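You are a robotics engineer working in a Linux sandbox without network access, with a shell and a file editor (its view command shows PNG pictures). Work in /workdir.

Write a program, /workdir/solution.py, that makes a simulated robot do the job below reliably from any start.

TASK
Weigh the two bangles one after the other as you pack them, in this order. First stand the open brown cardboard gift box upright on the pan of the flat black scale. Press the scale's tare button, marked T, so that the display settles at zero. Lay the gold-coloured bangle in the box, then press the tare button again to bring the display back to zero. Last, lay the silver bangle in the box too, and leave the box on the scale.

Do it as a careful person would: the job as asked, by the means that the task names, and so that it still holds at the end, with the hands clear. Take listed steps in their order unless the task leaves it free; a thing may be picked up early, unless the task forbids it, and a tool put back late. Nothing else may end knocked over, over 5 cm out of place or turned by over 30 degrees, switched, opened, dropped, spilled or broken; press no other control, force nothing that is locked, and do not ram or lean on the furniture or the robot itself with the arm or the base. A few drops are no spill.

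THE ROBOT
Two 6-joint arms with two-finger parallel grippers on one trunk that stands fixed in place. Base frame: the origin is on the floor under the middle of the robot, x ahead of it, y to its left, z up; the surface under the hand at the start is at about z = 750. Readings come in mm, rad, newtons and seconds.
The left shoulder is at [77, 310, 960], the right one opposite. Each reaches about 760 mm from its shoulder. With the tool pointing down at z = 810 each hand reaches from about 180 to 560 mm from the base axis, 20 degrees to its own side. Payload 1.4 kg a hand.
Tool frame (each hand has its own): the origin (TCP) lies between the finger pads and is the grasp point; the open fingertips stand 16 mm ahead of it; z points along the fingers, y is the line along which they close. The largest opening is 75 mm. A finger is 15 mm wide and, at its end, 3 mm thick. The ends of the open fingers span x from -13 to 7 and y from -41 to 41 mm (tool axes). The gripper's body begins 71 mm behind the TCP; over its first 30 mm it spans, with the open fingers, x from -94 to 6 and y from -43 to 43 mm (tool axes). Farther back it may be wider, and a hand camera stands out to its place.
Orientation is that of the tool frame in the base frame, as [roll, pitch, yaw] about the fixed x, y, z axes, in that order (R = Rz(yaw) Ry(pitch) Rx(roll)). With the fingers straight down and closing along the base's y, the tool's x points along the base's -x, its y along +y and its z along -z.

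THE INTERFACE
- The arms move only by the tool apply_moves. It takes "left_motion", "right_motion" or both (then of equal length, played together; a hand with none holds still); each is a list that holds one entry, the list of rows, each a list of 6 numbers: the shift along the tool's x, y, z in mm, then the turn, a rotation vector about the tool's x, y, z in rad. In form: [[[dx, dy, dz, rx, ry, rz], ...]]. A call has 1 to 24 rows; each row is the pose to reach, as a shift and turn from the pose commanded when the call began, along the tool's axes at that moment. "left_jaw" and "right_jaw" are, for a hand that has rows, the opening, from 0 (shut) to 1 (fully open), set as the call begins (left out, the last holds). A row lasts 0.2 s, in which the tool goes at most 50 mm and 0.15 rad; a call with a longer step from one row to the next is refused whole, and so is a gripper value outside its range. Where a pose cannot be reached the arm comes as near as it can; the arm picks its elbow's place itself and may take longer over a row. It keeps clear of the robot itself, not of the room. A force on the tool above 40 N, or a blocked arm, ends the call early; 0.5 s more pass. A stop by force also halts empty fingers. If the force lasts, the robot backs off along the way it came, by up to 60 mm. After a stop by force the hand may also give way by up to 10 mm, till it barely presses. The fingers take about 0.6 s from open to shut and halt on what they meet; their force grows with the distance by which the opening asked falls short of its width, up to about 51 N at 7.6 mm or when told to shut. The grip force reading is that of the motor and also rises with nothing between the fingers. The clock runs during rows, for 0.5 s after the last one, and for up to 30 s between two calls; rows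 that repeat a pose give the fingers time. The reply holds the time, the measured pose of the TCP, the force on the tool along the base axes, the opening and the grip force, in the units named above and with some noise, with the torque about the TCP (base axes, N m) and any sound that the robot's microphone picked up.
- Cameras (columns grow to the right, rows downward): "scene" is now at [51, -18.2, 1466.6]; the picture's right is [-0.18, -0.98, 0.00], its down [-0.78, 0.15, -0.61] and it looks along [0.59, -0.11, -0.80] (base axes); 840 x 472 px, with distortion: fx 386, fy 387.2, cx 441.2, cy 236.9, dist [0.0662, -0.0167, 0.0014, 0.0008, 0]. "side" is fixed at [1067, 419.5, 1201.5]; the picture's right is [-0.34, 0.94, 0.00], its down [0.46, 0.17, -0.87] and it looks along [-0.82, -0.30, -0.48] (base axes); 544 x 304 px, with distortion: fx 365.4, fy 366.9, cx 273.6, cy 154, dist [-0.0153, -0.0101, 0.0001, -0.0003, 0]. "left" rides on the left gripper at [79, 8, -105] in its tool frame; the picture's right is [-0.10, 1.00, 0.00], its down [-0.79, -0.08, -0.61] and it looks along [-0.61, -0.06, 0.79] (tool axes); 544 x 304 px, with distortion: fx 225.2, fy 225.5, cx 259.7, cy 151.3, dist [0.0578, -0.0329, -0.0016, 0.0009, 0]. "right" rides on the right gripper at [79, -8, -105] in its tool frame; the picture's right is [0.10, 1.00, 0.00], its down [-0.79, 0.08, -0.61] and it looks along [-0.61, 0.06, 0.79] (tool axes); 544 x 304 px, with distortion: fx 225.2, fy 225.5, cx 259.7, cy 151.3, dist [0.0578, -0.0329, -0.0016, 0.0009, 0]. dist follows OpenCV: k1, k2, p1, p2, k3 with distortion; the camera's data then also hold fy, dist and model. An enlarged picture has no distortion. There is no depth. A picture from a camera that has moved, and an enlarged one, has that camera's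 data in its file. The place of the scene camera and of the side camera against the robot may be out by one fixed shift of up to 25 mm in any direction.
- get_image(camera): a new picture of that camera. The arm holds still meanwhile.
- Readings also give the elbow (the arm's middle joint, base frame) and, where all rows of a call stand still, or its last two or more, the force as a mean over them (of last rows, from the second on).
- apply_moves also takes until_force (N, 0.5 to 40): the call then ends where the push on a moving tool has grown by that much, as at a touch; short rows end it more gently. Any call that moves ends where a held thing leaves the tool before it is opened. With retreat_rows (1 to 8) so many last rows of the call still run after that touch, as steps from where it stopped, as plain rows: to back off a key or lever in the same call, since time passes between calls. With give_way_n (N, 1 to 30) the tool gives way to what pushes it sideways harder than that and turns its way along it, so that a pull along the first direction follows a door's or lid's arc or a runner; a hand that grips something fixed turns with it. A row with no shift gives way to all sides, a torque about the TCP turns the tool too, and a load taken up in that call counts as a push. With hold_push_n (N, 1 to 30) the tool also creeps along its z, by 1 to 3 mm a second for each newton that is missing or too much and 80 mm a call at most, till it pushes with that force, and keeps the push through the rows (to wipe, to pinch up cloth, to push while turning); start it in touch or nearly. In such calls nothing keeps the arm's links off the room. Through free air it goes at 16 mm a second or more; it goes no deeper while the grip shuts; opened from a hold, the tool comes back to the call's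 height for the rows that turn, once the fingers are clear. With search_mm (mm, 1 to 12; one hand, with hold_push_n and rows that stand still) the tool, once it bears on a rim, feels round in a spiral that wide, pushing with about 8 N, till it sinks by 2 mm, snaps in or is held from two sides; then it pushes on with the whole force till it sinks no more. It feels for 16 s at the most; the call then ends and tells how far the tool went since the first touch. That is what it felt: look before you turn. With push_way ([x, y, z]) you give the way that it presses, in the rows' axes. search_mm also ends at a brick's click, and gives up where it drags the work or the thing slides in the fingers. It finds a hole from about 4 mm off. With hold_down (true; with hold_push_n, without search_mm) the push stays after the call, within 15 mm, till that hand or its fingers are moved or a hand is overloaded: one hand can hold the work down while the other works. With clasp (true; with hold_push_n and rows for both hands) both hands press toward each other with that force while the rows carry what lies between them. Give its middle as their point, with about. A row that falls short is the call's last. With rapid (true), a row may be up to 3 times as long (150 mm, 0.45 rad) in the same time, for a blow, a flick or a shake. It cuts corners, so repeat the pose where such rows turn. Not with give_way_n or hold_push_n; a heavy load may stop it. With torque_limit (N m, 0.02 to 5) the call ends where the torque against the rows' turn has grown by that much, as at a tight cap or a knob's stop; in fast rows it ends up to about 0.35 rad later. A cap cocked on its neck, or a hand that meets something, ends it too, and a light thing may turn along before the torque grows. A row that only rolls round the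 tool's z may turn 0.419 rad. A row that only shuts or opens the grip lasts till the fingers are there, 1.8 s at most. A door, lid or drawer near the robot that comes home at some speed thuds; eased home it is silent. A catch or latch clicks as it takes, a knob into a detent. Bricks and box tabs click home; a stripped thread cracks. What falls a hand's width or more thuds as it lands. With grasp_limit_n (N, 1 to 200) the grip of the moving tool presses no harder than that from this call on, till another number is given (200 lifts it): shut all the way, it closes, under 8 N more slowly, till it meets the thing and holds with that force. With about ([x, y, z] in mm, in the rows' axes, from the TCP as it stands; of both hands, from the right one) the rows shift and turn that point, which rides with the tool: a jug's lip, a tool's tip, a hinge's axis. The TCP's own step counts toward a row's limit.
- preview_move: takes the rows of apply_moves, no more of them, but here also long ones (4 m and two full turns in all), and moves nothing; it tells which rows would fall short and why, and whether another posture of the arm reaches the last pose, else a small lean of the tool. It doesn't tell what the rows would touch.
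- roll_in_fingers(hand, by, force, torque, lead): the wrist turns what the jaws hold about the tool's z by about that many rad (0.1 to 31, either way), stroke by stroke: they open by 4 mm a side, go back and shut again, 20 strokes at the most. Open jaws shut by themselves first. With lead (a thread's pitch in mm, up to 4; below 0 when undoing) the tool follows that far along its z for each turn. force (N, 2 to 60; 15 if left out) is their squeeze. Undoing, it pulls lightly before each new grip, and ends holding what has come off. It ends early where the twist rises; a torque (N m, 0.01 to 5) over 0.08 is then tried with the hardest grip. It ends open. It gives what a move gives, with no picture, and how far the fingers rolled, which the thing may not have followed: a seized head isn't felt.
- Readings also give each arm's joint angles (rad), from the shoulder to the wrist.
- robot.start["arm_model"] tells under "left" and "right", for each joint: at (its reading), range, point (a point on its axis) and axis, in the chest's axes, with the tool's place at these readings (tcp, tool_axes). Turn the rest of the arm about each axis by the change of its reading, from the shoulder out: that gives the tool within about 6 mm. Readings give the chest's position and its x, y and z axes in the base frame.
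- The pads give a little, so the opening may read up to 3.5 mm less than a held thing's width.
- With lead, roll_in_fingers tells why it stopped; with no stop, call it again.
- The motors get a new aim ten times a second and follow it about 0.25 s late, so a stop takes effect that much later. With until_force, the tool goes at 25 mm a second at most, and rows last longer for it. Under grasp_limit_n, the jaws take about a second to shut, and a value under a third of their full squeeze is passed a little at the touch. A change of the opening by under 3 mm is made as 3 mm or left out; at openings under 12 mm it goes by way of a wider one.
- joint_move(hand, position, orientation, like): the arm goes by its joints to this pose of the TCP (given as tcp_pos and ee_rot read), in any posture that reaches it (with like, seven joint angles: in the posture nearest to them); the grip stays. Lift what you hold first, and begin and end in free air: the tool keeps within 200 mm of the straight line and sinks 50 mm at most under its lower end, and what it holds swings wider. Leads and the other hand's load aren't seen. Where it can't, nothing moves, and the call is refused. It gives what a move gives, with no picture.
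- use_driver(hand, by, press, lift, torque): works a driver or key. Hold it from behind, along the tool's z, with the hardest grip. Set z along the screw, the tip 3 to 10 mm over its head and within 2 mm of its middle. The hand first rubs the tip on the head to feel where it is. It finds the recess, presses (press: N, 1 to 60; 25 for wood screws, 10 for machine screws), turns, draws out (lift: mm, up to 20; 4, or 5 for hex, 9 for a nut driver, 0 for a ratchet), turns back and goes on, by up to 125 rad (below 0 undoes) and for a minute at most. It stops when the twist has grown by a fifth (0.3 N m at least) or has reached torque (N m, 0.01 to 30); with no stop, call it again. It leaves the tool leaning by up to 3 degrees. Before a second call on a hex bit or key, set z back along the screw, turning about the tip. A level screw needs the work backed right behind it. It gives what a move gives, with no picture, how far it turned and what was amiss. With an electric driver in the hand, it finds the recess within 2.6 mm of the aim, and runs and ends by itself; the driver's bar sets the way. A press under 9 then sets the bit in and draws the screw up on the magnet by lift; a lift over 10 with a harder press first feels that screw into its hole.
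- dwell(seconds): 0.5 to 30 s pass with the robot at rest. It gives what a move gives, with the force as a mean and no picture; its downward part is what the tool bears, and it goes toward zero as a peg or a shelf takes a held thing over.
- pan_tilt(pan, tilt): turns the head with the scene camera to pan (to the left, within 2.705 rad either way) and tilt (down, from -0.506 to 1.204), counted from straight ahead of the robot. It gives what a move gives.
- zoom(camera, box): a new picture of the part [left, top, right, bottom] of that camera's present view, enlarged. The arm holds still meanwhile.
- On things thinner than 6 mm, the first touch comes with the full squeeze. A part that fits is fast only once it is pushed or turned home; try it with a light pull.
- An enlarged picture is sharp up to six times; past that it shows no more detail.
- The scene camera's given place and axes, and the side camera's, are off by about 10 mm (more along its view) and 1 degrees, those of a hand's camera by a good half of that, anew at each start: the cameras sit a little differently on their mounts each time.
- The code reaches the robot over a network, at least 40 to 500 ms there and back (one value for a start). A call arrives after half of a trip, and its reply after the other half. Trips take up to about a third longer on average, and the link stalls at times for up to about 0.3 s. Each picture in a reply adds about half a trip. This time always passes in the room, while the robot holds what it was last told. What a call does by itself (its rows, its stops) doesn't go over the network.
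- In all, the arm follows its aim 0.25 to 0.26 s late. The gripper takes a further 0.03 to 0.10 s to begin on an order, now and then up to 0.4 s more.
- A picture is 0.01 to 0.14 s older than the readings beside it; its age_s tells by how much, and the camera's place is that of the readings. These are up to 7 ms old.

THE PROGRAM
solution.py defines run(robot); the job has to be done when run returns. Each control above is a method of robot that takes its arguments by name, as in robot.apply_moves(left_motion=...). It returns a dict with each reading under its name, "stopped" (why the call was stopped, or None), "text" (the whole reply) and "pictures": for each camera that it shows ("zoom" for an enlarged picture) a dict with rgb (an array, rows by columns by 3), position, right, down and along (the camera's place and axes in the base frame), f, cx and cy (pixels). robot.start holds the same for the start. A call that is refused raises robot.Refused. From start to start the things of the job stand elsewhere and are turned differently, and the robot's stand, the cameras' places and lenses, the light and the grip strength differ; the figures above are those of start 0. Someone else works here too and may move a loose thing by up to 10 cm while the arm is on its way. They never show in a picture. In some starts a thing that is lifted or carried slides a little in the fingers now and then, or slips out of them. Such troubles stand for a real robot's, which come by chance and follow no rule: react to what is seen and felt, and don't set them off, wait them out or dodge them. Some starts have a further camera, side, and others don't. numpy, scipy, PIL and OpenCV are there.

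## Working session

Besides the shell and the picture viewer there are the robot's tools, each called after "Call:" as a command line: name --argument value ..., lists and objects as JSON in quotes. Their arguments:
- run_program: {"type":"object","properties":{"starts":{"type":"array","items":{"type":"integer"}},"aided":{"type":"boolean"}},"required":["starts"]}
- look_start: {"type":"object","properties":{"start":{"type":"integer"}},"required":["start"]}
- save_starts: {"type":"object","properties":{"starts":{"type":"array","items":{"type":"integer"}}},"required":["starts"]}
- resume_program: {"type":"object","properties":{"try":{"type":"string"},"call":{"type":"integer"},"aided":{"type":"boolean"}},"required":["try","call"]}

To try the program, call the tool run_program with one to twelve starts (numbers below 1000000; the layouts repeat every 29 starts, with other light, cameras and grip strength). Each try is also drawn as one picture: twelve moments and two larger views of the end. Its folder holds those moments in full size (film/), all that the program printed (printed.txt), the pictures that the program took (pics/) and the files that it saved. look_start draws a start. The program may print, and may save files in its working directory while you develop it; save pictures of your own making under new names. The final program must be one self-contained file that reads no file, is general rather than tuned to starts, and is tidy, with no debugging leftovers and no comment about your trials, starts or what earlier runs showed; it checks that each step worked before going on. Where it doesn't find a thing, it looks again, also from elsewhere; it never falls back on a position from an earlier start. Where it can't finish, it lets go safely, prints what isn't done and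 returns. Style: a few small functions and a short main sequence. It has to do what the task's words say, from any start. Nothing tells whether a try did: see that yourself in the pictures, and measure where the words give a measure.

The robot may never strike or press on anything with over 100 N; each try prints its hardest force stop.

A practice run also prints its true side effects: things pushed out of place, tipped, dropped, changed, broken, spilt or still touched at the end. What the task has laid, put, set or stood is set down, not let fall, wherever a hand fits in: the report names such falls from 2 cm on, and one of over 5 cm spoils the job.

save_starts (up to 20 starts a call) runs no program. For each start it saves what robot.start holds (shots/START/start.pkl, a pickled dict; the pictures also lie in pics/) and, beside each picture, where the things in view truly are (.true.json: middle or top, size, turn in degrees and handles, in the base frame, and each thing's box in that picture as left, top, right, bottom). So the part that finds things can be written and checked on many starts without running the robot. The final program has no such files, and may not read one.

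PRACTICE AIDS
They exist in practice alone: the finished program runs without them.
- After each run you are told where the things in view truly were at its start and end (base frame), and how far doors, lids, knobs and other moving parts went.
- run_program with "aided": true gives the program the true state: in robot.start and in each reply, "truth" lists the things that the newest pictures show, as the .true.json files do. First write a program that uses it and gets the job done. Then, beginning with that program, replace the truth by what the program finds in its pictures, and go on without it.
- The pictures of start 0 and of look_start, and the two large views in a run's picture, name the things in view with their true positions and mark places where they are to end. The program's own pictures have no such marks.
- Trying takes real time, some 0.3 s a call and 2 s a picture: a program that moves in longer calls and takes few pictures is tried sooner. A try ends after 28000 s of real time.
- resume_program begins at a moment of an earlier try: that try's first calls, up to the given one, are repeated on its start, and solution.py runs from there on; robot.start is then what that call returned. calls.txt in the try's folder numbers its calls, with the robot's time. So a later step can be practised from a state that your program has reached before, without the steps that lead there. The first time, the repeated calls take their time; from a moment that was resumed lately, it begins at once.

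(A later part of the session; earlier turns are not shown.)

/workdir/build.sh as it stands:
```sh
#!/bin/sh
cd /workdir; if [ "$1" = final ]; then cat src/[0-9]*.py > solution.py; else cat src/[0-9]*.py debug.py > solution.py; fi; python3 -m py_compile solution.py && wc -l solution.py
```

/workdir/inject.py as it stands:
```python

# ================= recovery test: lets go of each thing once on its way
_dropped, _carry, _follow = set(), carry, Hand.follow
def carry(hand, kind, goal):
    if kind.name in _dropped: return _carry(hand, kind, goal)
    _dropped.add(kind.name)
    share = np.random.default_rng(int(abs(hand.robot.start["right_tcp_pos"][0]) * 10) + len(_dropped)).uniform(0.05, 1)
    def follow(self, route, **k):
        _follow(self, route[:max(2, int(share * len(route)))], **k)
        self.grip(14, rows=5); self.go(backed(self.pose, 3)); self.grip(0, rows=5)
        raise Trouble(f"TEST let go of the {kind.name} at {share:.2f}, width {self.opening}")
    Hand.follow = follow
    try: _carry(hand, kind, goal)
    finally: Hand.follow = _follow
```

```bash
cd /workdir && cat runs/044_start226/debug.txt | cut -c1-190 | head -120
```

```text
   [1] refine fingers m1.00 s1.27 p[-2.  -0.6  4.4] d[-2.  -0.6  4.4] yaw0 tilt0.1 cpu0.0
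   [2] refine fingers m1.00 s1.27 p[9.6 0.3 0.6] d[9.6 0.3 0.6] yaw-0 tilt0.1 cpu0.0
   [4] refine scale m0.90 s1.36 p[577.   18.3 774.8] d[-5.   0.3  6.8] yaw-134 tilt1.1 cpu0.0
   [5] find scale m1.00 s1.36 p[576.2  18.3 776. ] d[-5.8  0.3  8. ] yaw-134 tilt1.0 cpu0.0
   [6] refine box m0.47 s1.19 p[562.1  -0.5 753.5] d[-1.9  1.5  3.5] yaw79 tilt2.0 cpu0.0
   [7] find box m0.69 s1.19 p[571.5  -3.8 769.4] d[-18.5   4.2  19.4] yaw79 tilt0.1 cpu1.6
   [8] refine silver bangle m0.98 s1.00 p[ 435.2 -218.9  753.2] d[-0.8  1.1  3.2] yaw-0 tilt1.3 cpu0.0
   [9] find silver bangle m0.93 s1.00 p[ 434.3 -219.6  754.3] d[  6.3  -5.6 -13.7] yaw0 tilt1.1 cpu0.3
   [10] find scale m1.00 s1.36 p[565.5  12.2 767.8] d[ 0.3 -0.  -0.2] yaw-134 tilt0.1 cpu0.0
   [11] find box m0.90 s1.19 p[570.1  -4.2 770.9] d[-1.4 -0.4  1.5] yaw79 tilt0.2 cpu1.6
   [12] find_leaning silver bangle m0.28 s1.00 p[575.9   1.9 773.3] d[5.8 6.1 0.8] yaw-0 tilt1.1 cpu1.2
   [] inside Head silver bangle False m0.28 [ 7.1 -4.5  2.3] tilt 0.8 call 12
   [13] find_leaning gold bangle m0.74 s1.00 p[578.2  10.6 787. ] d[ 8.1 14.8 14.6] yaw-7 tilt24.8 cpu1.2
inside Head gold bangle False m0.74 [16.1 -5.  16.1] tilt 24.8 call 13
   [14] find gold bangle m0.38 s1.00 p[596.  12. 766.] d[24.6 15.8 -4.9] yaw-0 tilt6.3 cpu0.8
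   [15] find gold bangle m0.65 s1.00 p[579.6  10.9 785.3] d[47.5 31.7 12.3] yaw-8 tilt23.7 cpu1.2
-- transfer gold bangle
[18] r n54 to[539.3 -40.3 866.4] err[-1.7  2.8 -0.9] ang[-0.2  0.1  0.2] w74.9   
   [19] find box m0.73 s0.85 p[581.8 -16.1 776.2] d[ 11.8 -11.9   5.2] yaw76 tilt2.6 cpu1.6
-- straddle gold bangle
[20] r n1 to[548.3 -24.9 867.8] err[-0.3 -0.4 -1.6] ang[-0.9  0.2  0.4] w53.8   
   [21] find gold bangle m0.80 s0.97 p[586.6  -6.  791.4] d[  7.  -16.9   6. ] yaw-3 tilt32.5 cpu1.2
[22] r n5 to[559.1 -27.8 810.6] err[ 0.8 -1.4 -0. ] ang[-0.7 -0.1  0.1] w24.2   
   [23] find gold bangle m0.97 s0.77 p[588.5  -4.8 790.3] d[ 1.9  1.2 -1.1] yaw28 tilt29.6 cpu1.2
[24] r n2 to[563.3 -24.6 798.6] err[1.7 3.  3.1] ang[-0.  -0.5  0.1] w24.2   
[25] r n2 to[563.3 -24.6 793.6] err[ 3.4  2.3 11. ] ang[ 0.  -0.7  0. ] w24.2   
[26] r n5 to[566.7 -22.3 804.6] err[ 0.3 -0.7  2.3] ang[-0.1 -0.1  0.2] w24.2   
[27] r n6 to[560.4 -28.  851.1] err[1.3 1.8 6. ] ang[ 0.  -0.4  0.2] w24.2   
[28] r n2 to[556.4 -30.1 891.5] err[1.9 0.4 7.8] ang[ 0.3 -0.6 -0. ] w24.2   
Setback: the fingers don't get down to the gold bangle
[31] r n52 to[  10.9 -676.8 1000. ] err[1.8 2.7 5.5] ang[-0.1 -0.7  0.3] w74.9   
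   [32] find scale m1.00 s1.36 p[565.   11.7 768.2] d[-0.1  0.   0.2] yaw-134 tilt0.0 cpu0.0
   [33] find box m0.90 s1.19 p[570.3  -3.9 770.7] d[ 0.3  0.3 -0.2] yaw79 tilt0.2 cpu1.7
   [34] find_leaning silver bangle m0.29 s1.00 p[576.1   2.2 773.3] d[5.7 6.1 1. ] yaw0 tilt0.9 cpu1.2
   [] inside Head silver bangle False m0.29 [ 7.1 -4.4  2.6] tilt 0.7 call 34
   [35] find_leaning gold bangle m0.70 s1.00 p[580.5  10.7 784.2] d[10.2 14.6 12. ] yaw-8 tilt25.2 cpu1.3
inside Head gold bangle False m0.70 [16.3 -7.1 13.5] tilt 25.1 call 35
   [36] find gold bangle m0.76 s1.00 p[574.1  11.3 792. ] d[-5.5  0.4  6.7] yaw-6 tilt23.4 cpu1.2
-- transfer gold bangle
[38] r n37 to[531.5 -16.7 867.4] err[-0.9 -0.   3.7] ang[-0.5 -0.4  0.3] w74.9   
   [39] find box m0.92 s1.04 p[579.5 -15.4 772.7] d[  9.1 -11.5   2. ] yaw76 tilt0.4 cpu1.8
-- straddle gold bangle
[40] r n1 to[528.4  -6.4 879.4] err[-2.1 -0.1  3.5] ang[-0.1 -0.4  0.5] w53.8   
   [41] find gold bangle m0.84 s0.90 p[590.2  -6.  779.7] d[ 16.2 -17.3 -12.3] yaw1 tilt28.6 cpu1.3
[42] r n2 to[545.5 -23.4 863.7] err[ 2.6  0.4 -0.8] ang[-0.2 -0.8  0.2] w23.8   
   [43] find gold bangle m0.79 s0.95 p[592.7  -5.  781.4] d[2.5 1.  1.7] yaw1 tilt27.9 cpu1.3
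[44] r n4 to[557.6 -18.8 806.6] err[1.9 0.4 1.2] ang[-0.3 -0.6 -0.2] w23.8   
   [45] find gold bangle m0.72 s0.82 p[594.7  -5.1 780.2] d[ 2.  -0.1 -1.2] yaw-0 tilt26.8 cpu1.3
[46] r n2 to[562.9 -17.7 793.7] err[-1.4 -0.7 -0.4] ang[-0.3 -0.4  0.2] w23.8   
[47] r n1 to[562.9 -17.7 788.7] err[-0.6 -0.7  4.5] ang[-0.3 -0.2  0. ] w23.8   
[48] r n2 to[562.9 -17.7 783.7] err[0.  0.2 8.8] ang[ 0.4 -0.5 -0. ] w23.8   
[49] r n2 to[562.9 -17.7 778.7] err[ 1.   1.4 13.8] ang[ 0.4 -0.7  0.1] w23.8   
[50] r n6 to[563.9 -16.3 792.5] err[ 1.2  0.  -0.6] ang[-0.4 -0.6  0. ] w5.5  {'grasp_limit_n': 20} 
[51] r n3 to[565.1 -16.3 820.5] err[-0.5 -1.8  0.8] ang[ 0.1 -0.3  0.1] w5.5   
-- put gold bangle
   [52] refine gold bangle m0.77 s0.62 p[598.   -6.8 814.6] d[ 0.3 -1.9  2.4] yaw-68 tilt24.0 cpu0.0
   [52] held shift [-1.9  0.1 -2.4] turn [  4.2 -18.5  -2.4] 
SWUNG gold bangle [  4.2 -18.5  -2.4] call 52
[53] r n2 to[564.6 -18.1 835.2] err[-3.  -1.  -9.3] ang[-0.2  0.5 -0. ] w5.5   
[54] r n3 to[546.2 -26.3 836.1] err[-4.4 -1.7 -3.5] ang[-0.4  0.6  0.3] w5.5   
   [55] refine gold bangle m0.99 s0.63 p[576.  -19.4 822.8] d[ 0.4  0.5 -0.1] yaw-74 tilt20.0 cpu0.0
   [55] held shift [-0.1  0.5  0.6] turn [-1.6  1.  -0.1] 
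   [56] find box m0.94 s0.72 p[587.3 -14.7 773.8] d[7.4 1.2 0.9] yaw73 tilt0.2 cpu0.1
[57] r n3 to[551.8 -23.5 835.6] err[-2.2 -0.9 -2.6] ang[-0.7  0.4  0.5] w5.5   
   [58] refine gold bangle m0.99 s0.63 p[584.7 -17.2 826.1] d[-0.2  0.4  0.8] yaw-75 tilt22.2 cpu0.0
   [58] held shift [ 0.2  0.  -0.5] turn [ 0.1 -0.2  0.9] 
   [59] find box m0.95 s0.84 p[585.9 -13.9 774.9] d[-1.2  0.7  1.1] yaw73 tilt0.2 cpu0.0
-- lower gold bangle
[60] r n5 to[555.8 -20.3 800.1] err[-2.4 -2.9 -6.4] ang[-1.   0.8  0. ] w5.5   
[61] r n1 to[555.8 -20.3 795.1] err[ 0.7 -0.9  0.5] ang[-0.4  0.1  0.1] w5.5   
[62] r n1 to[555.8 -20.3 790.1] err[0.8 1.1 3.2] ang[-0.2 -0.3  0.2] w5.5   
[63] r n2 to[555.8 -20.3 785.1] err[ 1.9 -0.6  6.5] ang[-0.2 -0.3 -0. ] w5.5   
[64] r n2 to[555.8 -20.3 780.1] err[ 1.2  2.  11.5] ang[-0.  -0.5  0.2] w5.5   
[65] r n5 to[557.  -18.3 791.6] err[2.4 1.1 1.5] ang[-0.  -0.4  0. ] w12.5   
[66] r n6 to[549.6 -19.3 837. ] err[-1.2 -0.1 -1.3] ang[-0.6  0.1  0.3] w12.5   
[67] r n2 to[540.8 -20.7 869.9] err[1.7 1.3 2.6] ang[ 0.1 -0.3  0.3] w12.5   
-- leave_box
   [68] find box m0.98 s0.94 p[583.8 -15.1 774.9] d[-2.3 -1.1  0. ] yaw75 tilt0.3 cpu0.1
[70] r n37 to[  10.9 -676.8 1000. ] err[1.1 2.9 3.3] ang[-0.1 -0.8  0.1] w74.9   
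   [71] find scale m1.00 s1.36 p[565.   11.9 768.2] d[-0.2  0.   0.2] yaw-134 tilt0.0 cpu0.1
   [72] find box m0.96 s1.19 p[574.7  -4.  770.7] d[ 4.4 -0.1 -0. ] yaw78 tilt0.2 cpu0.1
   [73] find_leaning silver bangle m0.25 s1.00 p[578.2 -14.5 773.3] d[  3.5 -10.5   1.1] yaw0 tilt0.3 cpu1.3
   [] inside Head silver bangle False m0.25 [-9.6 -5.5  2.6] tilt 0.4 call 73
   [74] find_leaning gold bangle m0.80 s1.00 p[574.8   2.1 782.2] d[0.1 6.1 9.9] yaw-0 tilt0.9 cpu1.2
   [] inside Head gold bangle True m0.80 [ 6.   1.2 11.4] tilt 0.7 call 74
   [75] find silver bangle m1.00 s1.00 p[ 434.9 -220.3  753.5] d[ 0.7 -0.7 -0.8] yaw0 tilt1.0 cpu0.0
-- transfer silver bangle
[77] r n37 to[533.9  -8.9 867.4] err[-1.2  0.7 -1.2] ang[-0.6 -0.3  0. ] w74.9   
   [78] find box m0.94 s1.05 p[583.5 -15.7 774.2] d[  8.8 -11.7   3.5] yaw75 tilt1.1 cpu0.7
-- straddle silver bangle
[79] r n10 to[ 402.5 -227.1  849.7] err[ 1.8 -1.3  3.7] ang[-0.1 -1.   0.2] w28.5   
   [80] find silver bangle m1.00 s0.88 p[ 443.3 -238.8  751.8] d[  8.3 -18.5  -1.7] yaw0 tilt1.0 cpu0.3
[81] r n5 to[ 411.7 -244.1  788. ] err[-0.2 -0.6 -1.6] ang[-0.5 -0.2 -0.2] w24.2   
   [82] find silver bangle m1.00 s0.80 p[ 444.2 -238.6  750.7] d[ 0.1 -1.3 -1.3] yaw0 tilt0.6 cpu0.0
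[83] r n2 to[ 411.4 -245.2  774.4] err[1.6 0.5 0.2] ang[-0.2 -0.2  0.1] w24.2   
[84] r n1 to[ 411.4 -245.2  769.4] err[ 0.7  0.6 -0.8] ang[-0.2 -0.1  0.2] w24.2   
[85] r n1 to[ 411.4 -245.2  764.4] err[1.1 0.1 0.8] ang[ 0.  -0.2  0. ] w24.2   
[86] r n1 to[ 411.4 -245.2  759.4] err[1.1 0.  5.3] ang[ 0.1 -0.2 -0.1] w23.8   
[87] r n6 to[ 412.5 -245.2  764.7] err[ 0.4 -0.1  0.5] ang[ 0.  -0.1  0.1] w4.3  {'grasp_limit_n': 20} 
[88] r n3 to[ 412.9 -245.3  792.7] err[ 1.2  0.4 -0.1] ang[-0.2 -0.   0.1] w4.3   
-- put silver bangle
   [89] refine silver bangle m1.00 s0.65 p[ 445.8 -237.2  776.6] d[-0.8  1.2 -0.1] yaw-78 tilt1.5 cpu0.0
   [89] held shift [ 1.4 -0.6  0.1] turn [-0.   0.3  2.2] 
[90] r n17 to[549.3 -24.5 831.9] err[-0.9 -0.1 -1.4] ang[-0.8 -0.2  0.2] w4.3   
   [91] refine silver bangle m0.72 s0.65 p[580.4 -13.  822.7] d[-1.3  0.3  0.9] yaw-71 tilt15.4 cpu0.0
   [91] held shift [ 0.6 -0.8 -1.3] turn [ 3.2 -2.8  1.1] 
   [92] find box m0.94 s0.82 p[584.5 -13.7 773.9] d[ 0.2  0.5 -0.7] yaw75 tilt1.0 cpu0.1
-- lower silver bangle
[93] r n5 to[554.1 -22.2 798.6] err[-1.2 -1.6 -4.9] ang[-1.2  0.3  0.2] w4.3   
[94] r n1 to[554.1 -22.2 793.6] err[ 1.  -0.1  1.6] ang[-0.4 -0.3 -0. ] w4.3   
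[95] r n1 to[554.1 -22.2 788.6] err[2.6 1.5 4.7] ang[ 0.1 -0.6  0.1] w4.3   
[96] r n2 to[554.1 -22.2 783.6] err[4.5 2.9 8.4] ang[ 0.5 -1.   0.2] w4.3   
[97] r n2 to[554.1 -22.2 778.6] err[ 6.8  5.4 13.4] ang[ 1.1 -1.6  0. ] w3.9   
[98] r n1 to[560.9 -16.8 798. ] err[ 0.3 -1.2  3.4] ang[-0.4  0.1 -0.1] w4.3   
[99] r n5 to[561.2 -18.  801.4] err[ 1.8 -0.2  1.2] ang[ 0.  -0.3 -0.1] w13.3   
[100] r n6 to[552.6 -21.2 846.3] err[0.4 0.9 0.4] ang[-0.2 -0.2  0.4] w13.3   
[101] r n2 to[544.8 -22.5 880.6] err[1.4 2.1 1.7] ang[-0.3 -0.5  0.3] w13.3   
-- leave_box
   [102] find box m0.94 s0.99 p[591.5 -12.5 775.4] d[7.4 2.  2. ] yaw75 tilt0.3 cpu0.1
[104] r n37 to[  10.9 -676.8 1000. ] err[2.  1.4 2.2] ang[-0.5 -0.5 -0.1] w74.9   
```

View /workdir/runs/044_start226/film.png

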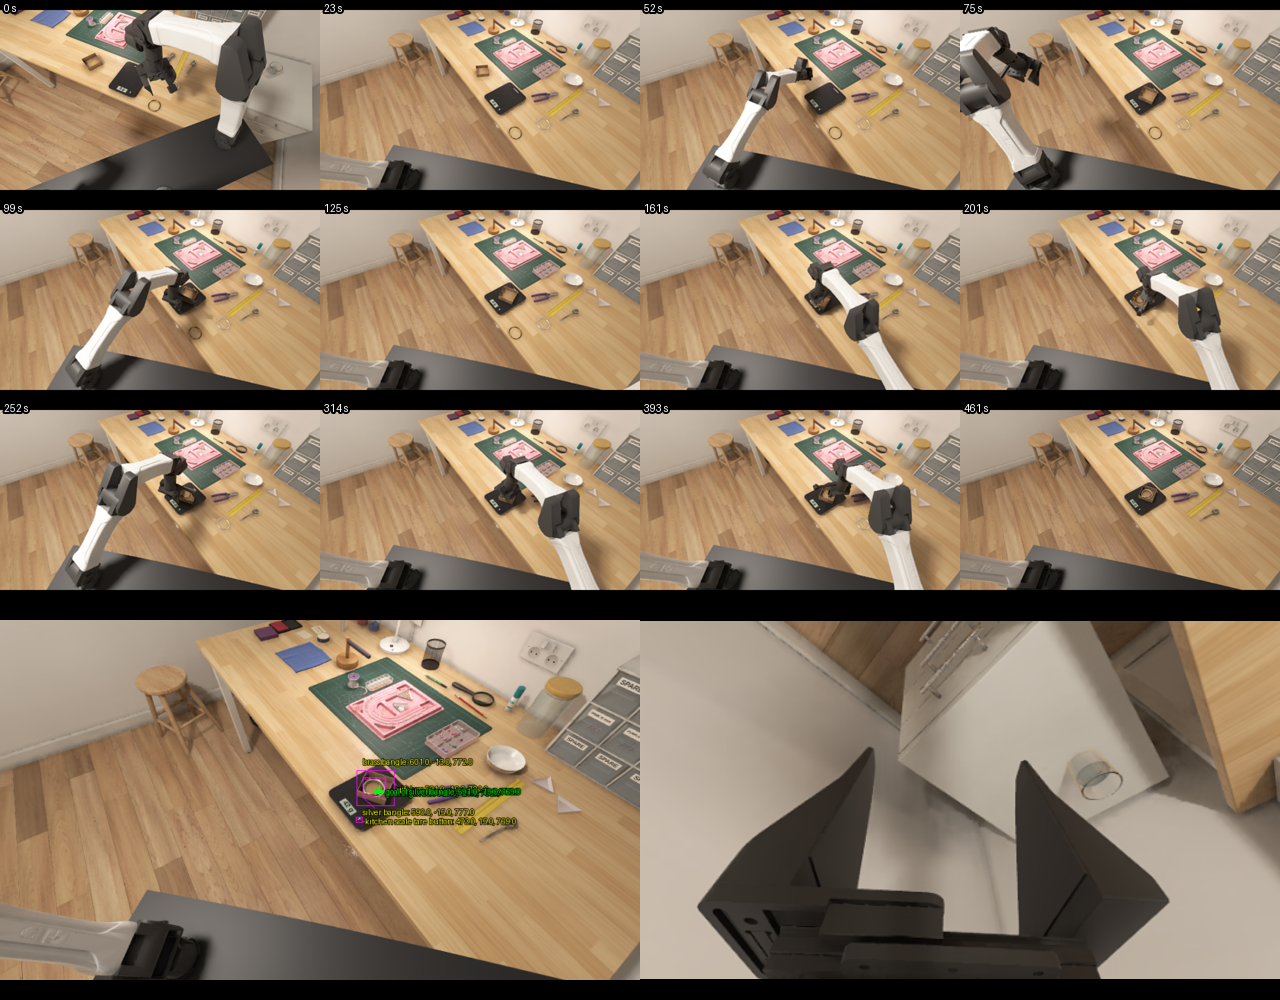

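```bash
cd /workdir && cat src/[0-9]*.py debug.py inject.py > solution.py && python3 -m py_compile solution.py
```

```text
(no output)
```

Call:
run_program --starts '[117,122,138,165]'

```text
start 117: the program ran to its end; ended at 378 s after 225 calls; force stops 0; side effects: none; picture: runs/045_start117/film.png
truly, at the start (base frame, mm): gift box middle [722.0, 319.0, 764.0], turned 10.0 degrees; kitchen scale pan top [515.0, 51.0, 768.0], turned -135.0 degrees; kitchen scale tare button middle [402.0, 86.0, 769.0], slid to -0.0 (shut 0.0, open 2.0); brass bangle middle [243.0, -64.0, 752.0], turned -52.0 degrees; gift box top [722.0, 319.0, 751.0], turned 10.0 degrees; silver bangle middle [401.0, -121.0, 752.0], turned -136.0 degrees; pliers middle [559.0, -188.0, 758.0], turned -65.0 degrees; kitchen scale middle [502.0, 64.0, 759.0], turned -135.0 degrees; teaspoon middle [453.0, -311.0, 757.0], turned -50.0 degrees; ruler middle [544.0, -304.0, 751.0], turned -43.0 degrees
truly, at the end (base frame, mm): gift box middle [508.0, 52.0, 782.0], turned -74.0 degrees; kitchen scale pan top [515.0, 51.0, 768.0], turned -135.0 degrees; kitchen scale tare button middle [402.0, 86.0, 769.0], slid to -0.0 (shut 0.0, open 2.0); brass bangle middle [512.0, 51.0, 772.0], turned -15.0 degrees; gift box top [508.0, 52.0, 769.0], turned -74.0 degrees; silver bangle middle [502.0, 45.0, 777.0], turned -101.0 degrees
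truly, parts that move: kitchen scale tare button slides from 0 (shut) to 2 (open) mm: -0 at the start, -0 to 1.4 on the way, -0 at the end; bead organiser lid turns from 0 (shut) to 110 (open) degrees: -0 at the start, -0 to -0 on the way, -0 at the end; 4 mm gold ring lid turns from 0 (shut) to 105 (open) degrees: -0 at the start, -0 to -0 on the way, -0 at the end; 4 mm silver ring lid turns from 0 (shut) to 105 (open) degrees: -0 at the start, -0 to -0 on the way, -0 at the end
Setback: TEST let go of the box at 0.53, width 0.0
ZERO? None 87
Setback: TEST let go of the gold bangle at 0.36, width 0.0
ZERO? None 184
Setback: TEST let go of the silver bangle at 0.87, width 0.0
Done: both bangles are weighed and lie in the box on the scale.

start 122: the program ran to its end; ended at 443 s after 256 calls; force stops 0; side effects: none; picture: runs/045_start122/film.png
truly, at the start (base frame, mm): gift box middle [607.0, 215.0, 764.0], turned -144.0 degrees; kitchen scale pan top [479.0, -55.0, 768.0], turned -135.0 degrees; kitchen scale tare button middle [367.0, -21.0, 769.0], slid to -0.0 (shut 0.0, open 2.0); brass bangle middle [338.0, -124.0, 752.0], turned 49.0 degrees; gift box top [607.0, 215.0, 751.0], turned -144.0 degrees; silver bangle middle [339.0, -269.0, 752.0], turned -160.0 degrees; pliers middle [524.0, -294.0, 758.0], turned -65.0 degrees; kitchen scale middle [467.0, -42.0, 759.0], turned -135.0 degrees; teaspoon middle [417.0, -417.0, 757.0], turned -50.0 degrees; ruler middle [509.0, -410.0, 751.0], turned -43.0 degrees
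truly, at the end (base frame, mm): gift box middle [477.0, -56.0, 782.0], turned -162.0 degrees; kitchen scale pan top [479.0, -55.0, 768.0], turned -135.0 degrees; kitchen scale tare button middle [367.0, -20.0, 769.0], slid to -0.0 (shut 0.0, open 2.0); brass bangle middle [480.0, -54.0, 772.0], turned 18.0 degrees; gift box top [477.0, -56.0, 769.0], turned -162.0 degrees; silver bangle middle [478.0, -60.0, 777.0], turned -124.0 degrees
truly, parts that move: kitchen scale tare button slides from 0 (shut) to 2 (open) mm: -0 at the start, -0 to 2 on the way, -0 at the end; bead organiser lid turns from 0 (shut) to 110 (open) degrees: -0 at the start, -0 to -0 on the way, -0 at the end; top right bead cabinet drawer slides from 0 (shut) to 125 (open) mm: 0 at the start, 0 to 0 on the way, 0 at the end; middle right bead cabinet drawer slides from 0 (shut) to 125 (open) mm: 0 at the start, 0 to 0 on the way, 0 at the end; top third bead cabinet drawer slides from 0 (shut) to 125 (open) mm: 0 at the start, 0 to 0 on the way, 0 at the end; middle third bead cabinet drawer slides from 0 (shut) to 125 (open) mm: 0 at the start, 0 to 0 on the way, 0 at the end
Setback: TEST let go of the box at 0.99, width 0.6
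Setback: TEST let go of the gold bangle at 0.61, width 0.0
SWUNG gold bangle [14.6 -7.2 -2.2] call 147
Setback: TEST let go of the silver bangle at 0.53, width 0.0
Done: both bangles are weighed and lie in the box on the scale.

start 138: the program ran to its end; ended at 348 s after 228 calls; force stops 0; side effects: none; picture: runs/045_start138/film.png
truly, at the start (base frame, mm): gift box middle [421.0, 697.0, 764.0], turned 66.0 degrees; kitchen scale pan top [428.0, 350.0, 768.0], turned -90.0 degrees; kitchen scale tare button middle [324.0, 295.0, 769.0], slid to -0.0 (shut 0.0, open 2.0); brass bangle middle [369.0, 73.0, 752.0], turned -138.0 degrees; gift box top [421.0, 697.0, 751.0], turned 66.0 degrees; silver bangle middle [408.0, 199.0, 752.0], turned 77.0 degrees; kitchen scale middle [410.0, 350.0, 759.0], turned -90.0 degrees; teaspoon middle [640.0, 50.0, 757.0], turned -5.0 degrees; pliers middle [628.0, 212.0, 758.0], turned -20.0 degrees
truly, at the end (base frame, mm): gift box middle [423.0, 349.0, 782.0], turned 65.0 degrees; kitchen scale pan top [428.0, 350.0, 768.0], turned -90.0 degrees; kitchen scale tare button middle [324.0, 295.0, 769.0], slid to -0.0 (shut 0.0, open 2.0); brass bangle middle [425.0, 348.0, 772.0], turned -148.0 degrees; gift box top [423.0, 349.0, 769.0], turned 65.0 degrees; silver bangle middle [427.0, 338.0, 777.0], turned 76.0 degrees
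truly, parts that move: kitchen scale tare button slides from 0 (shut) to 2 (open) mm: -0 at the start, -0 to 2 on the way, -0 at the end; bead organiser lid turns from 0 (shut) to 110 (open) degrees: -0 at the start, -0 to -0 on the way, -0 at the end; 4 mm gold ring lid turns from 0 (shut) to 105 (open) degrees: -0 at the start, -0 to -0 on the way, -0 at the end; 5 mm gold ring lid turns from 0 (shut) to 105 (open) degrees: -0 at the start, -0 to -0 on the way, -0 at the end
Setback: TEST let go of the box at 0.85, width 0.0
Setback: the box has been moved
ZERO? None 115
Setback: TEST let go of the gold bangle at 0.06, width 0.0
ZERO? None 193
Setback: TEST let go of the silver bangle at 0.93, width 0.0
Done: both bangles are weighed and lie in the box on the scale.

start 165: the program ran to its end; ended at 360 s after 246 calls; force stops 0; side effects: none; picture: runs/045_start165/film.png
truly, at the start (base frame, mm): gift box middle [266.0, 611.0, 764.0], turned 15.0 degrees; kitchen scale pan top [328.0, 350.0, 768.0], turned -90.0 degrees; kitchen scale tare button middle [224.0, 295.0, 769.0], slid to -0.0 (shut 0.0, open 2.0); brass bangle middle [217.0, 63.0, 752.0], turned 159.0 degrees; gift box top [266.0, 611.0, 751.0], turned 15.0 degrees; silver bangle middle [328.0, 74.0, 752.0], turned 105.0 degrees; kitchen scale middle [310.0, 350.0, 759.0], turned -90.0 degrees; teaspoon middle [540.0, 50.0, 757.0], turned -5.0 degrees; pliers middle [528.0, 213.0, 758.0], turned -20.0 degrees; ruler middle [600.0, 120.0, 751.0], turned 2.0 degrees; rose pendant middle [530.0, 716.0, 769.0], turned -90.0 degrees
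truly, at the end (base frame, mm): gift box middle [324.0, 351.0, 782.0], turned 15.0 degrees; kitchen scale pan top [328.0, 350.0, 768.0], turned -90.0 degrees; kitchen scale tare button middle [224.0, 295.0, 769.0], slid to -0.0 (shut 0.0, open 2.0); brass bangle middle [316.0, 348.0, 772.0], turned 180.0 degrees; gift box top [324.0, 351.0, 769.0], turned 15.0 degrees; silver bangle middle [327.0, 351.0, 777.0], turned 90.0 degrees
truly, parts that move: kitchen scale tare button slides from 0 (shut) to 2 (open) mm: -0 at the start, -0 to 2 on the way, -0 at the end; bead organiser lid turns from 0 (shut) to 110 (open) degrees: -0 at the start, -0 to -0 on the way, -0 at the end; 4 mm gold ring lid turns from 0 (shut) to 105 (open) degrees: -0 at the start, -0 to -0 on the way, -0 at the end; 4 mm silver ring lid turns from 0 (shut) to 105 (open) degrees: -0 at the start, -0 to -0 on the way, -0 at the end
Setback: TEST let go of the box at 0.82, width 0.5
ZERO? None 78
Setback: TEST let go of the gold bangle at 0.39, width 0.9
ZERO? None 168
Setback: TEST let go of the silver bangle at 0.82, width 0.0
SWUNG silver bangle [21.2 -2.2  2.1] call 225
Done: both bangles are weighed and lie in the box on the scale.
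```

```bash
cd /workdir && grep -n -B28 -A14 "the box has been moved" runs/045_start138/debug.txt | cut -c1-170; cat runs/045_start138/printed.txt | head; ls runs/045_start138
```

```text
57-[51] l n4 to[383.8 364.7 800.3] err[-0.3  1.1 -0.6] ang[-0.3  0.2  0.3] w0.5   
58-   [52] refine box m0.94 s0.82 p[422.4 345.2 777.8] d[0.5 1.  0.4] yaw60 tilt0.4 cpu0.0
59-   [52] held shift [0.1 0.  0. ] turn [-0.2 -0.1 -0. ] 
60-   [53] find scale m0.99 s0.97 p[403.5 346.5 765.7] d[-1.3  0.9  0.3] yaw-95 tilt0.4 cpu0.0
61--- lower box
62-[54] l n1 to[382.5 365.3 795.7] err[-1.4 -0.7 -0.5] ang[0.  0.2 0.1] w0.5   
63-[55] l n1 to[382.5 365.3 790.7] err[-0.7  0.6  0.5] ang[-0.2 -0.1  0.2] w0.5   
64-[56] l n1 to[382.5 365.3 785.7] err[-1.3 -0.6  1.9] ang[-0.   0.3 -0.1] w0.7   
65-[57] l n1 to[382.5 365.3 780.7] err[-1.1  0.1  6.2] ang[-0.3  0.1 -0. ] w0.5   
66-[58] l n5 to[381.4 365.4 786.9] err[-1.2 -0.4 -0.5] ang[-0.1  0.1 -0. ] w23.5   
67-[59] l n6 to[380.7 365.4 831.4] err[-0.2  0.   0.2] ang[-0.1  0.4 -0.1] w23.5   
68-[60] l n2 to[381.1 365.7 866.6] err[0.1 0.7 1.1] ang[0. 0. 0.] w23.5   
69-[61] l n20 to[  11.   676.8 1000. ] err[-0.3 -0.6  1.6] ang[-0.2  0.1  0.1] w75.0   
70-   [62] find scale m0.99 s1.36 p[404.3 358.3 767.8] d[ 0.1  0.1 -0.2] yaw-89 tilt0.0 cpu0.0
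71-   [63] find box m0.98 s1.19 p[420.6 355.4 771.2] d[-1.6 -3.2  3.2] yaw-24 tilt0.3 cpu0.1
72-   [64] find scale m0.99 s1.36 p[404.1 358.1 768. ] d[ 0. -0.  0.] yaw-89 tilt0.0 cpu0.1
73-   [65] find box m0.98 s1.19 p[420.8 355.3 771.3] d[ 0.3 -0.1  0.1] yaw-24 tilt0.2 cpu0.1
74-[66] l n20 to[320.5 301.9 867. ] err[-0.5  0.2  1.5] ang[ 0.1 -0.1  0.3] w0.0   
75-   [67] find scale m0.99 s1.19 p[409.4 339.7 765.7] d[  5.  -18.3  -2.3] yaw-95 tilt0.4 cpu0.6
76-[68] l n4 to[319.2 293.5 804.3] err[-0.3 -0.6 -1.7] ang[0.1 0.1 0.3] w0.0   
77-   [69] find scale m0.61 s0.80 p[411.3 336.  767.7] d[ 2.5 -4.2  2.3] yaw-96 tilt0.8 cpu1.1
78-[70] l n3 to[319.  292.9 842.6] err[ 1.2 -0.4  0.5] ang[-0.1 -0.  -0.1] w0.0   
79-   [71] find scale m0.74 s1.09 p[410.3 339.1 765.7] d[ 1.4 -1.1  0.4] yaw-95 tilt0.2 cpu1.1
80-[72] l n2 to[320.3 292.6 864.4] err[ 0.4  0.7 -0.4] ang[-0.2 -0.1  0.2] w0.0   
81-   [73] find scale m0.79 s1.14 p[409.7 340.5 765.8] d[-0.2  1.4  0.3] yaw-95 tilt0.0 cpu1.1
82-[74] l n3 to[320.2 293.8 819.7] err[-1.1 -0.8  0.2] ang[ 0.1  0.  -0.2] w0.0   
83-   [75] find scale m0.66 s0.95 p[409.7 339.9 765.1] d[-0.  -0.7 -0.6] yaw-95 tilt0.1 cpu1.1
84-   [76] find box m0.92 s0.88 p[376.6 348.  764.9] d[-51.1   9.7   8.8] yaw59 tilt0.7 cpu1.7
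85:Setback: the box has been moved
86-[77] l n3 to[319.1 293.  850. ] err[1.2 0.1 0. ] ang[-0.1  0.2 -0.1] w0.0   
87-[78] l n21 to[  11.   676.8 1000. ] err[-0.2 -0.8 -0.1] ang[0.2 0.  0.2] w75.0   
88-   [79] find scale m0.88 s1.36 p[404.5 358.  768. ] d[ 0.1  0.  -0. ] yaw-89 tilt0.0 cpu1.2
89-   [80] find box m0.98 s1.01 p[368.8 360.2 771.6] d[-52.1   4.9   0.3] yaw65 tilt0.3 cpu1.2
90--- transfer box
91-[81] l n22 to[466.4 365.1 872. ] err[ 1.4 -0.1 -1.8] ang[-0.2  0.2  0.1] w75.0   
92-   [82] find scale m0.68 s1.35 p[403.3 351.9 765.5] d[-1.3 -6.  -2.5] yaw-95 tilt0.6 cpu1.3
93--- straddle box
94-[83] l n8 to[409.9 342.8 875.4] err[0.9 1.8 0.3] ang[0.2 0.1 0.1] w45.1   
95-   [84] find box m0.95 s1.15 p[372.1 356.4 766.7] d[ 3.3 -3.9 -4.8] yaw59 tilt0.6 cpu0.0
96-[85] l n4 to[410.9 333.5 825.5] err[0.  0.2 0.4] ang[0.2 0.1 0.1] w23.9   
97-   [86] find box m0.90 s1.04 p[373.3 355.2 765.2] d[ 0.9 -0.2 -1.3] yaw59 tilt0.4 cpu1.6
98-[87] l n5 to[411.4 333.5 789.5] err[-0.3  0.9  1.2] ang[-0.1  0.5  0.2] w23.9   
99-[88] l n6 to[411.1 334.4 790.7] err[-0.3 -0.7 -1.2] ang[-0.1  0.1 -0.1] w0.7  {'grasp_limit_n': 20} 
Setback: TEST let go of the box at 0.85, width 0.0
Setback: the box has been moved
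ZERO? None 115
Setback: TEST let go of the gold bangle at 0.06, width 0.0
ZERO? None 193
Setback: TEST let go of the silver bangle at 0.93, width 0.0
Done: both bangles are weighed and lie in the box on the scale.
calls.txt
debug.txt
film
film.png
log.pkl
pics
printed.txt
solution.py
```

```bash
cd /workdir && ./build.sh final && cp solution.py final_v4.py && diff -r src src_v7 && awk 'length>120' solution.py | wc -l && grep -n -i -E "test|debug|start [0-9]|trial|open\(|pickle|truth" solution.py; python3 -m pyflakes solution.py 2>/dev/null
```

```text
1119 solution.py
0
```

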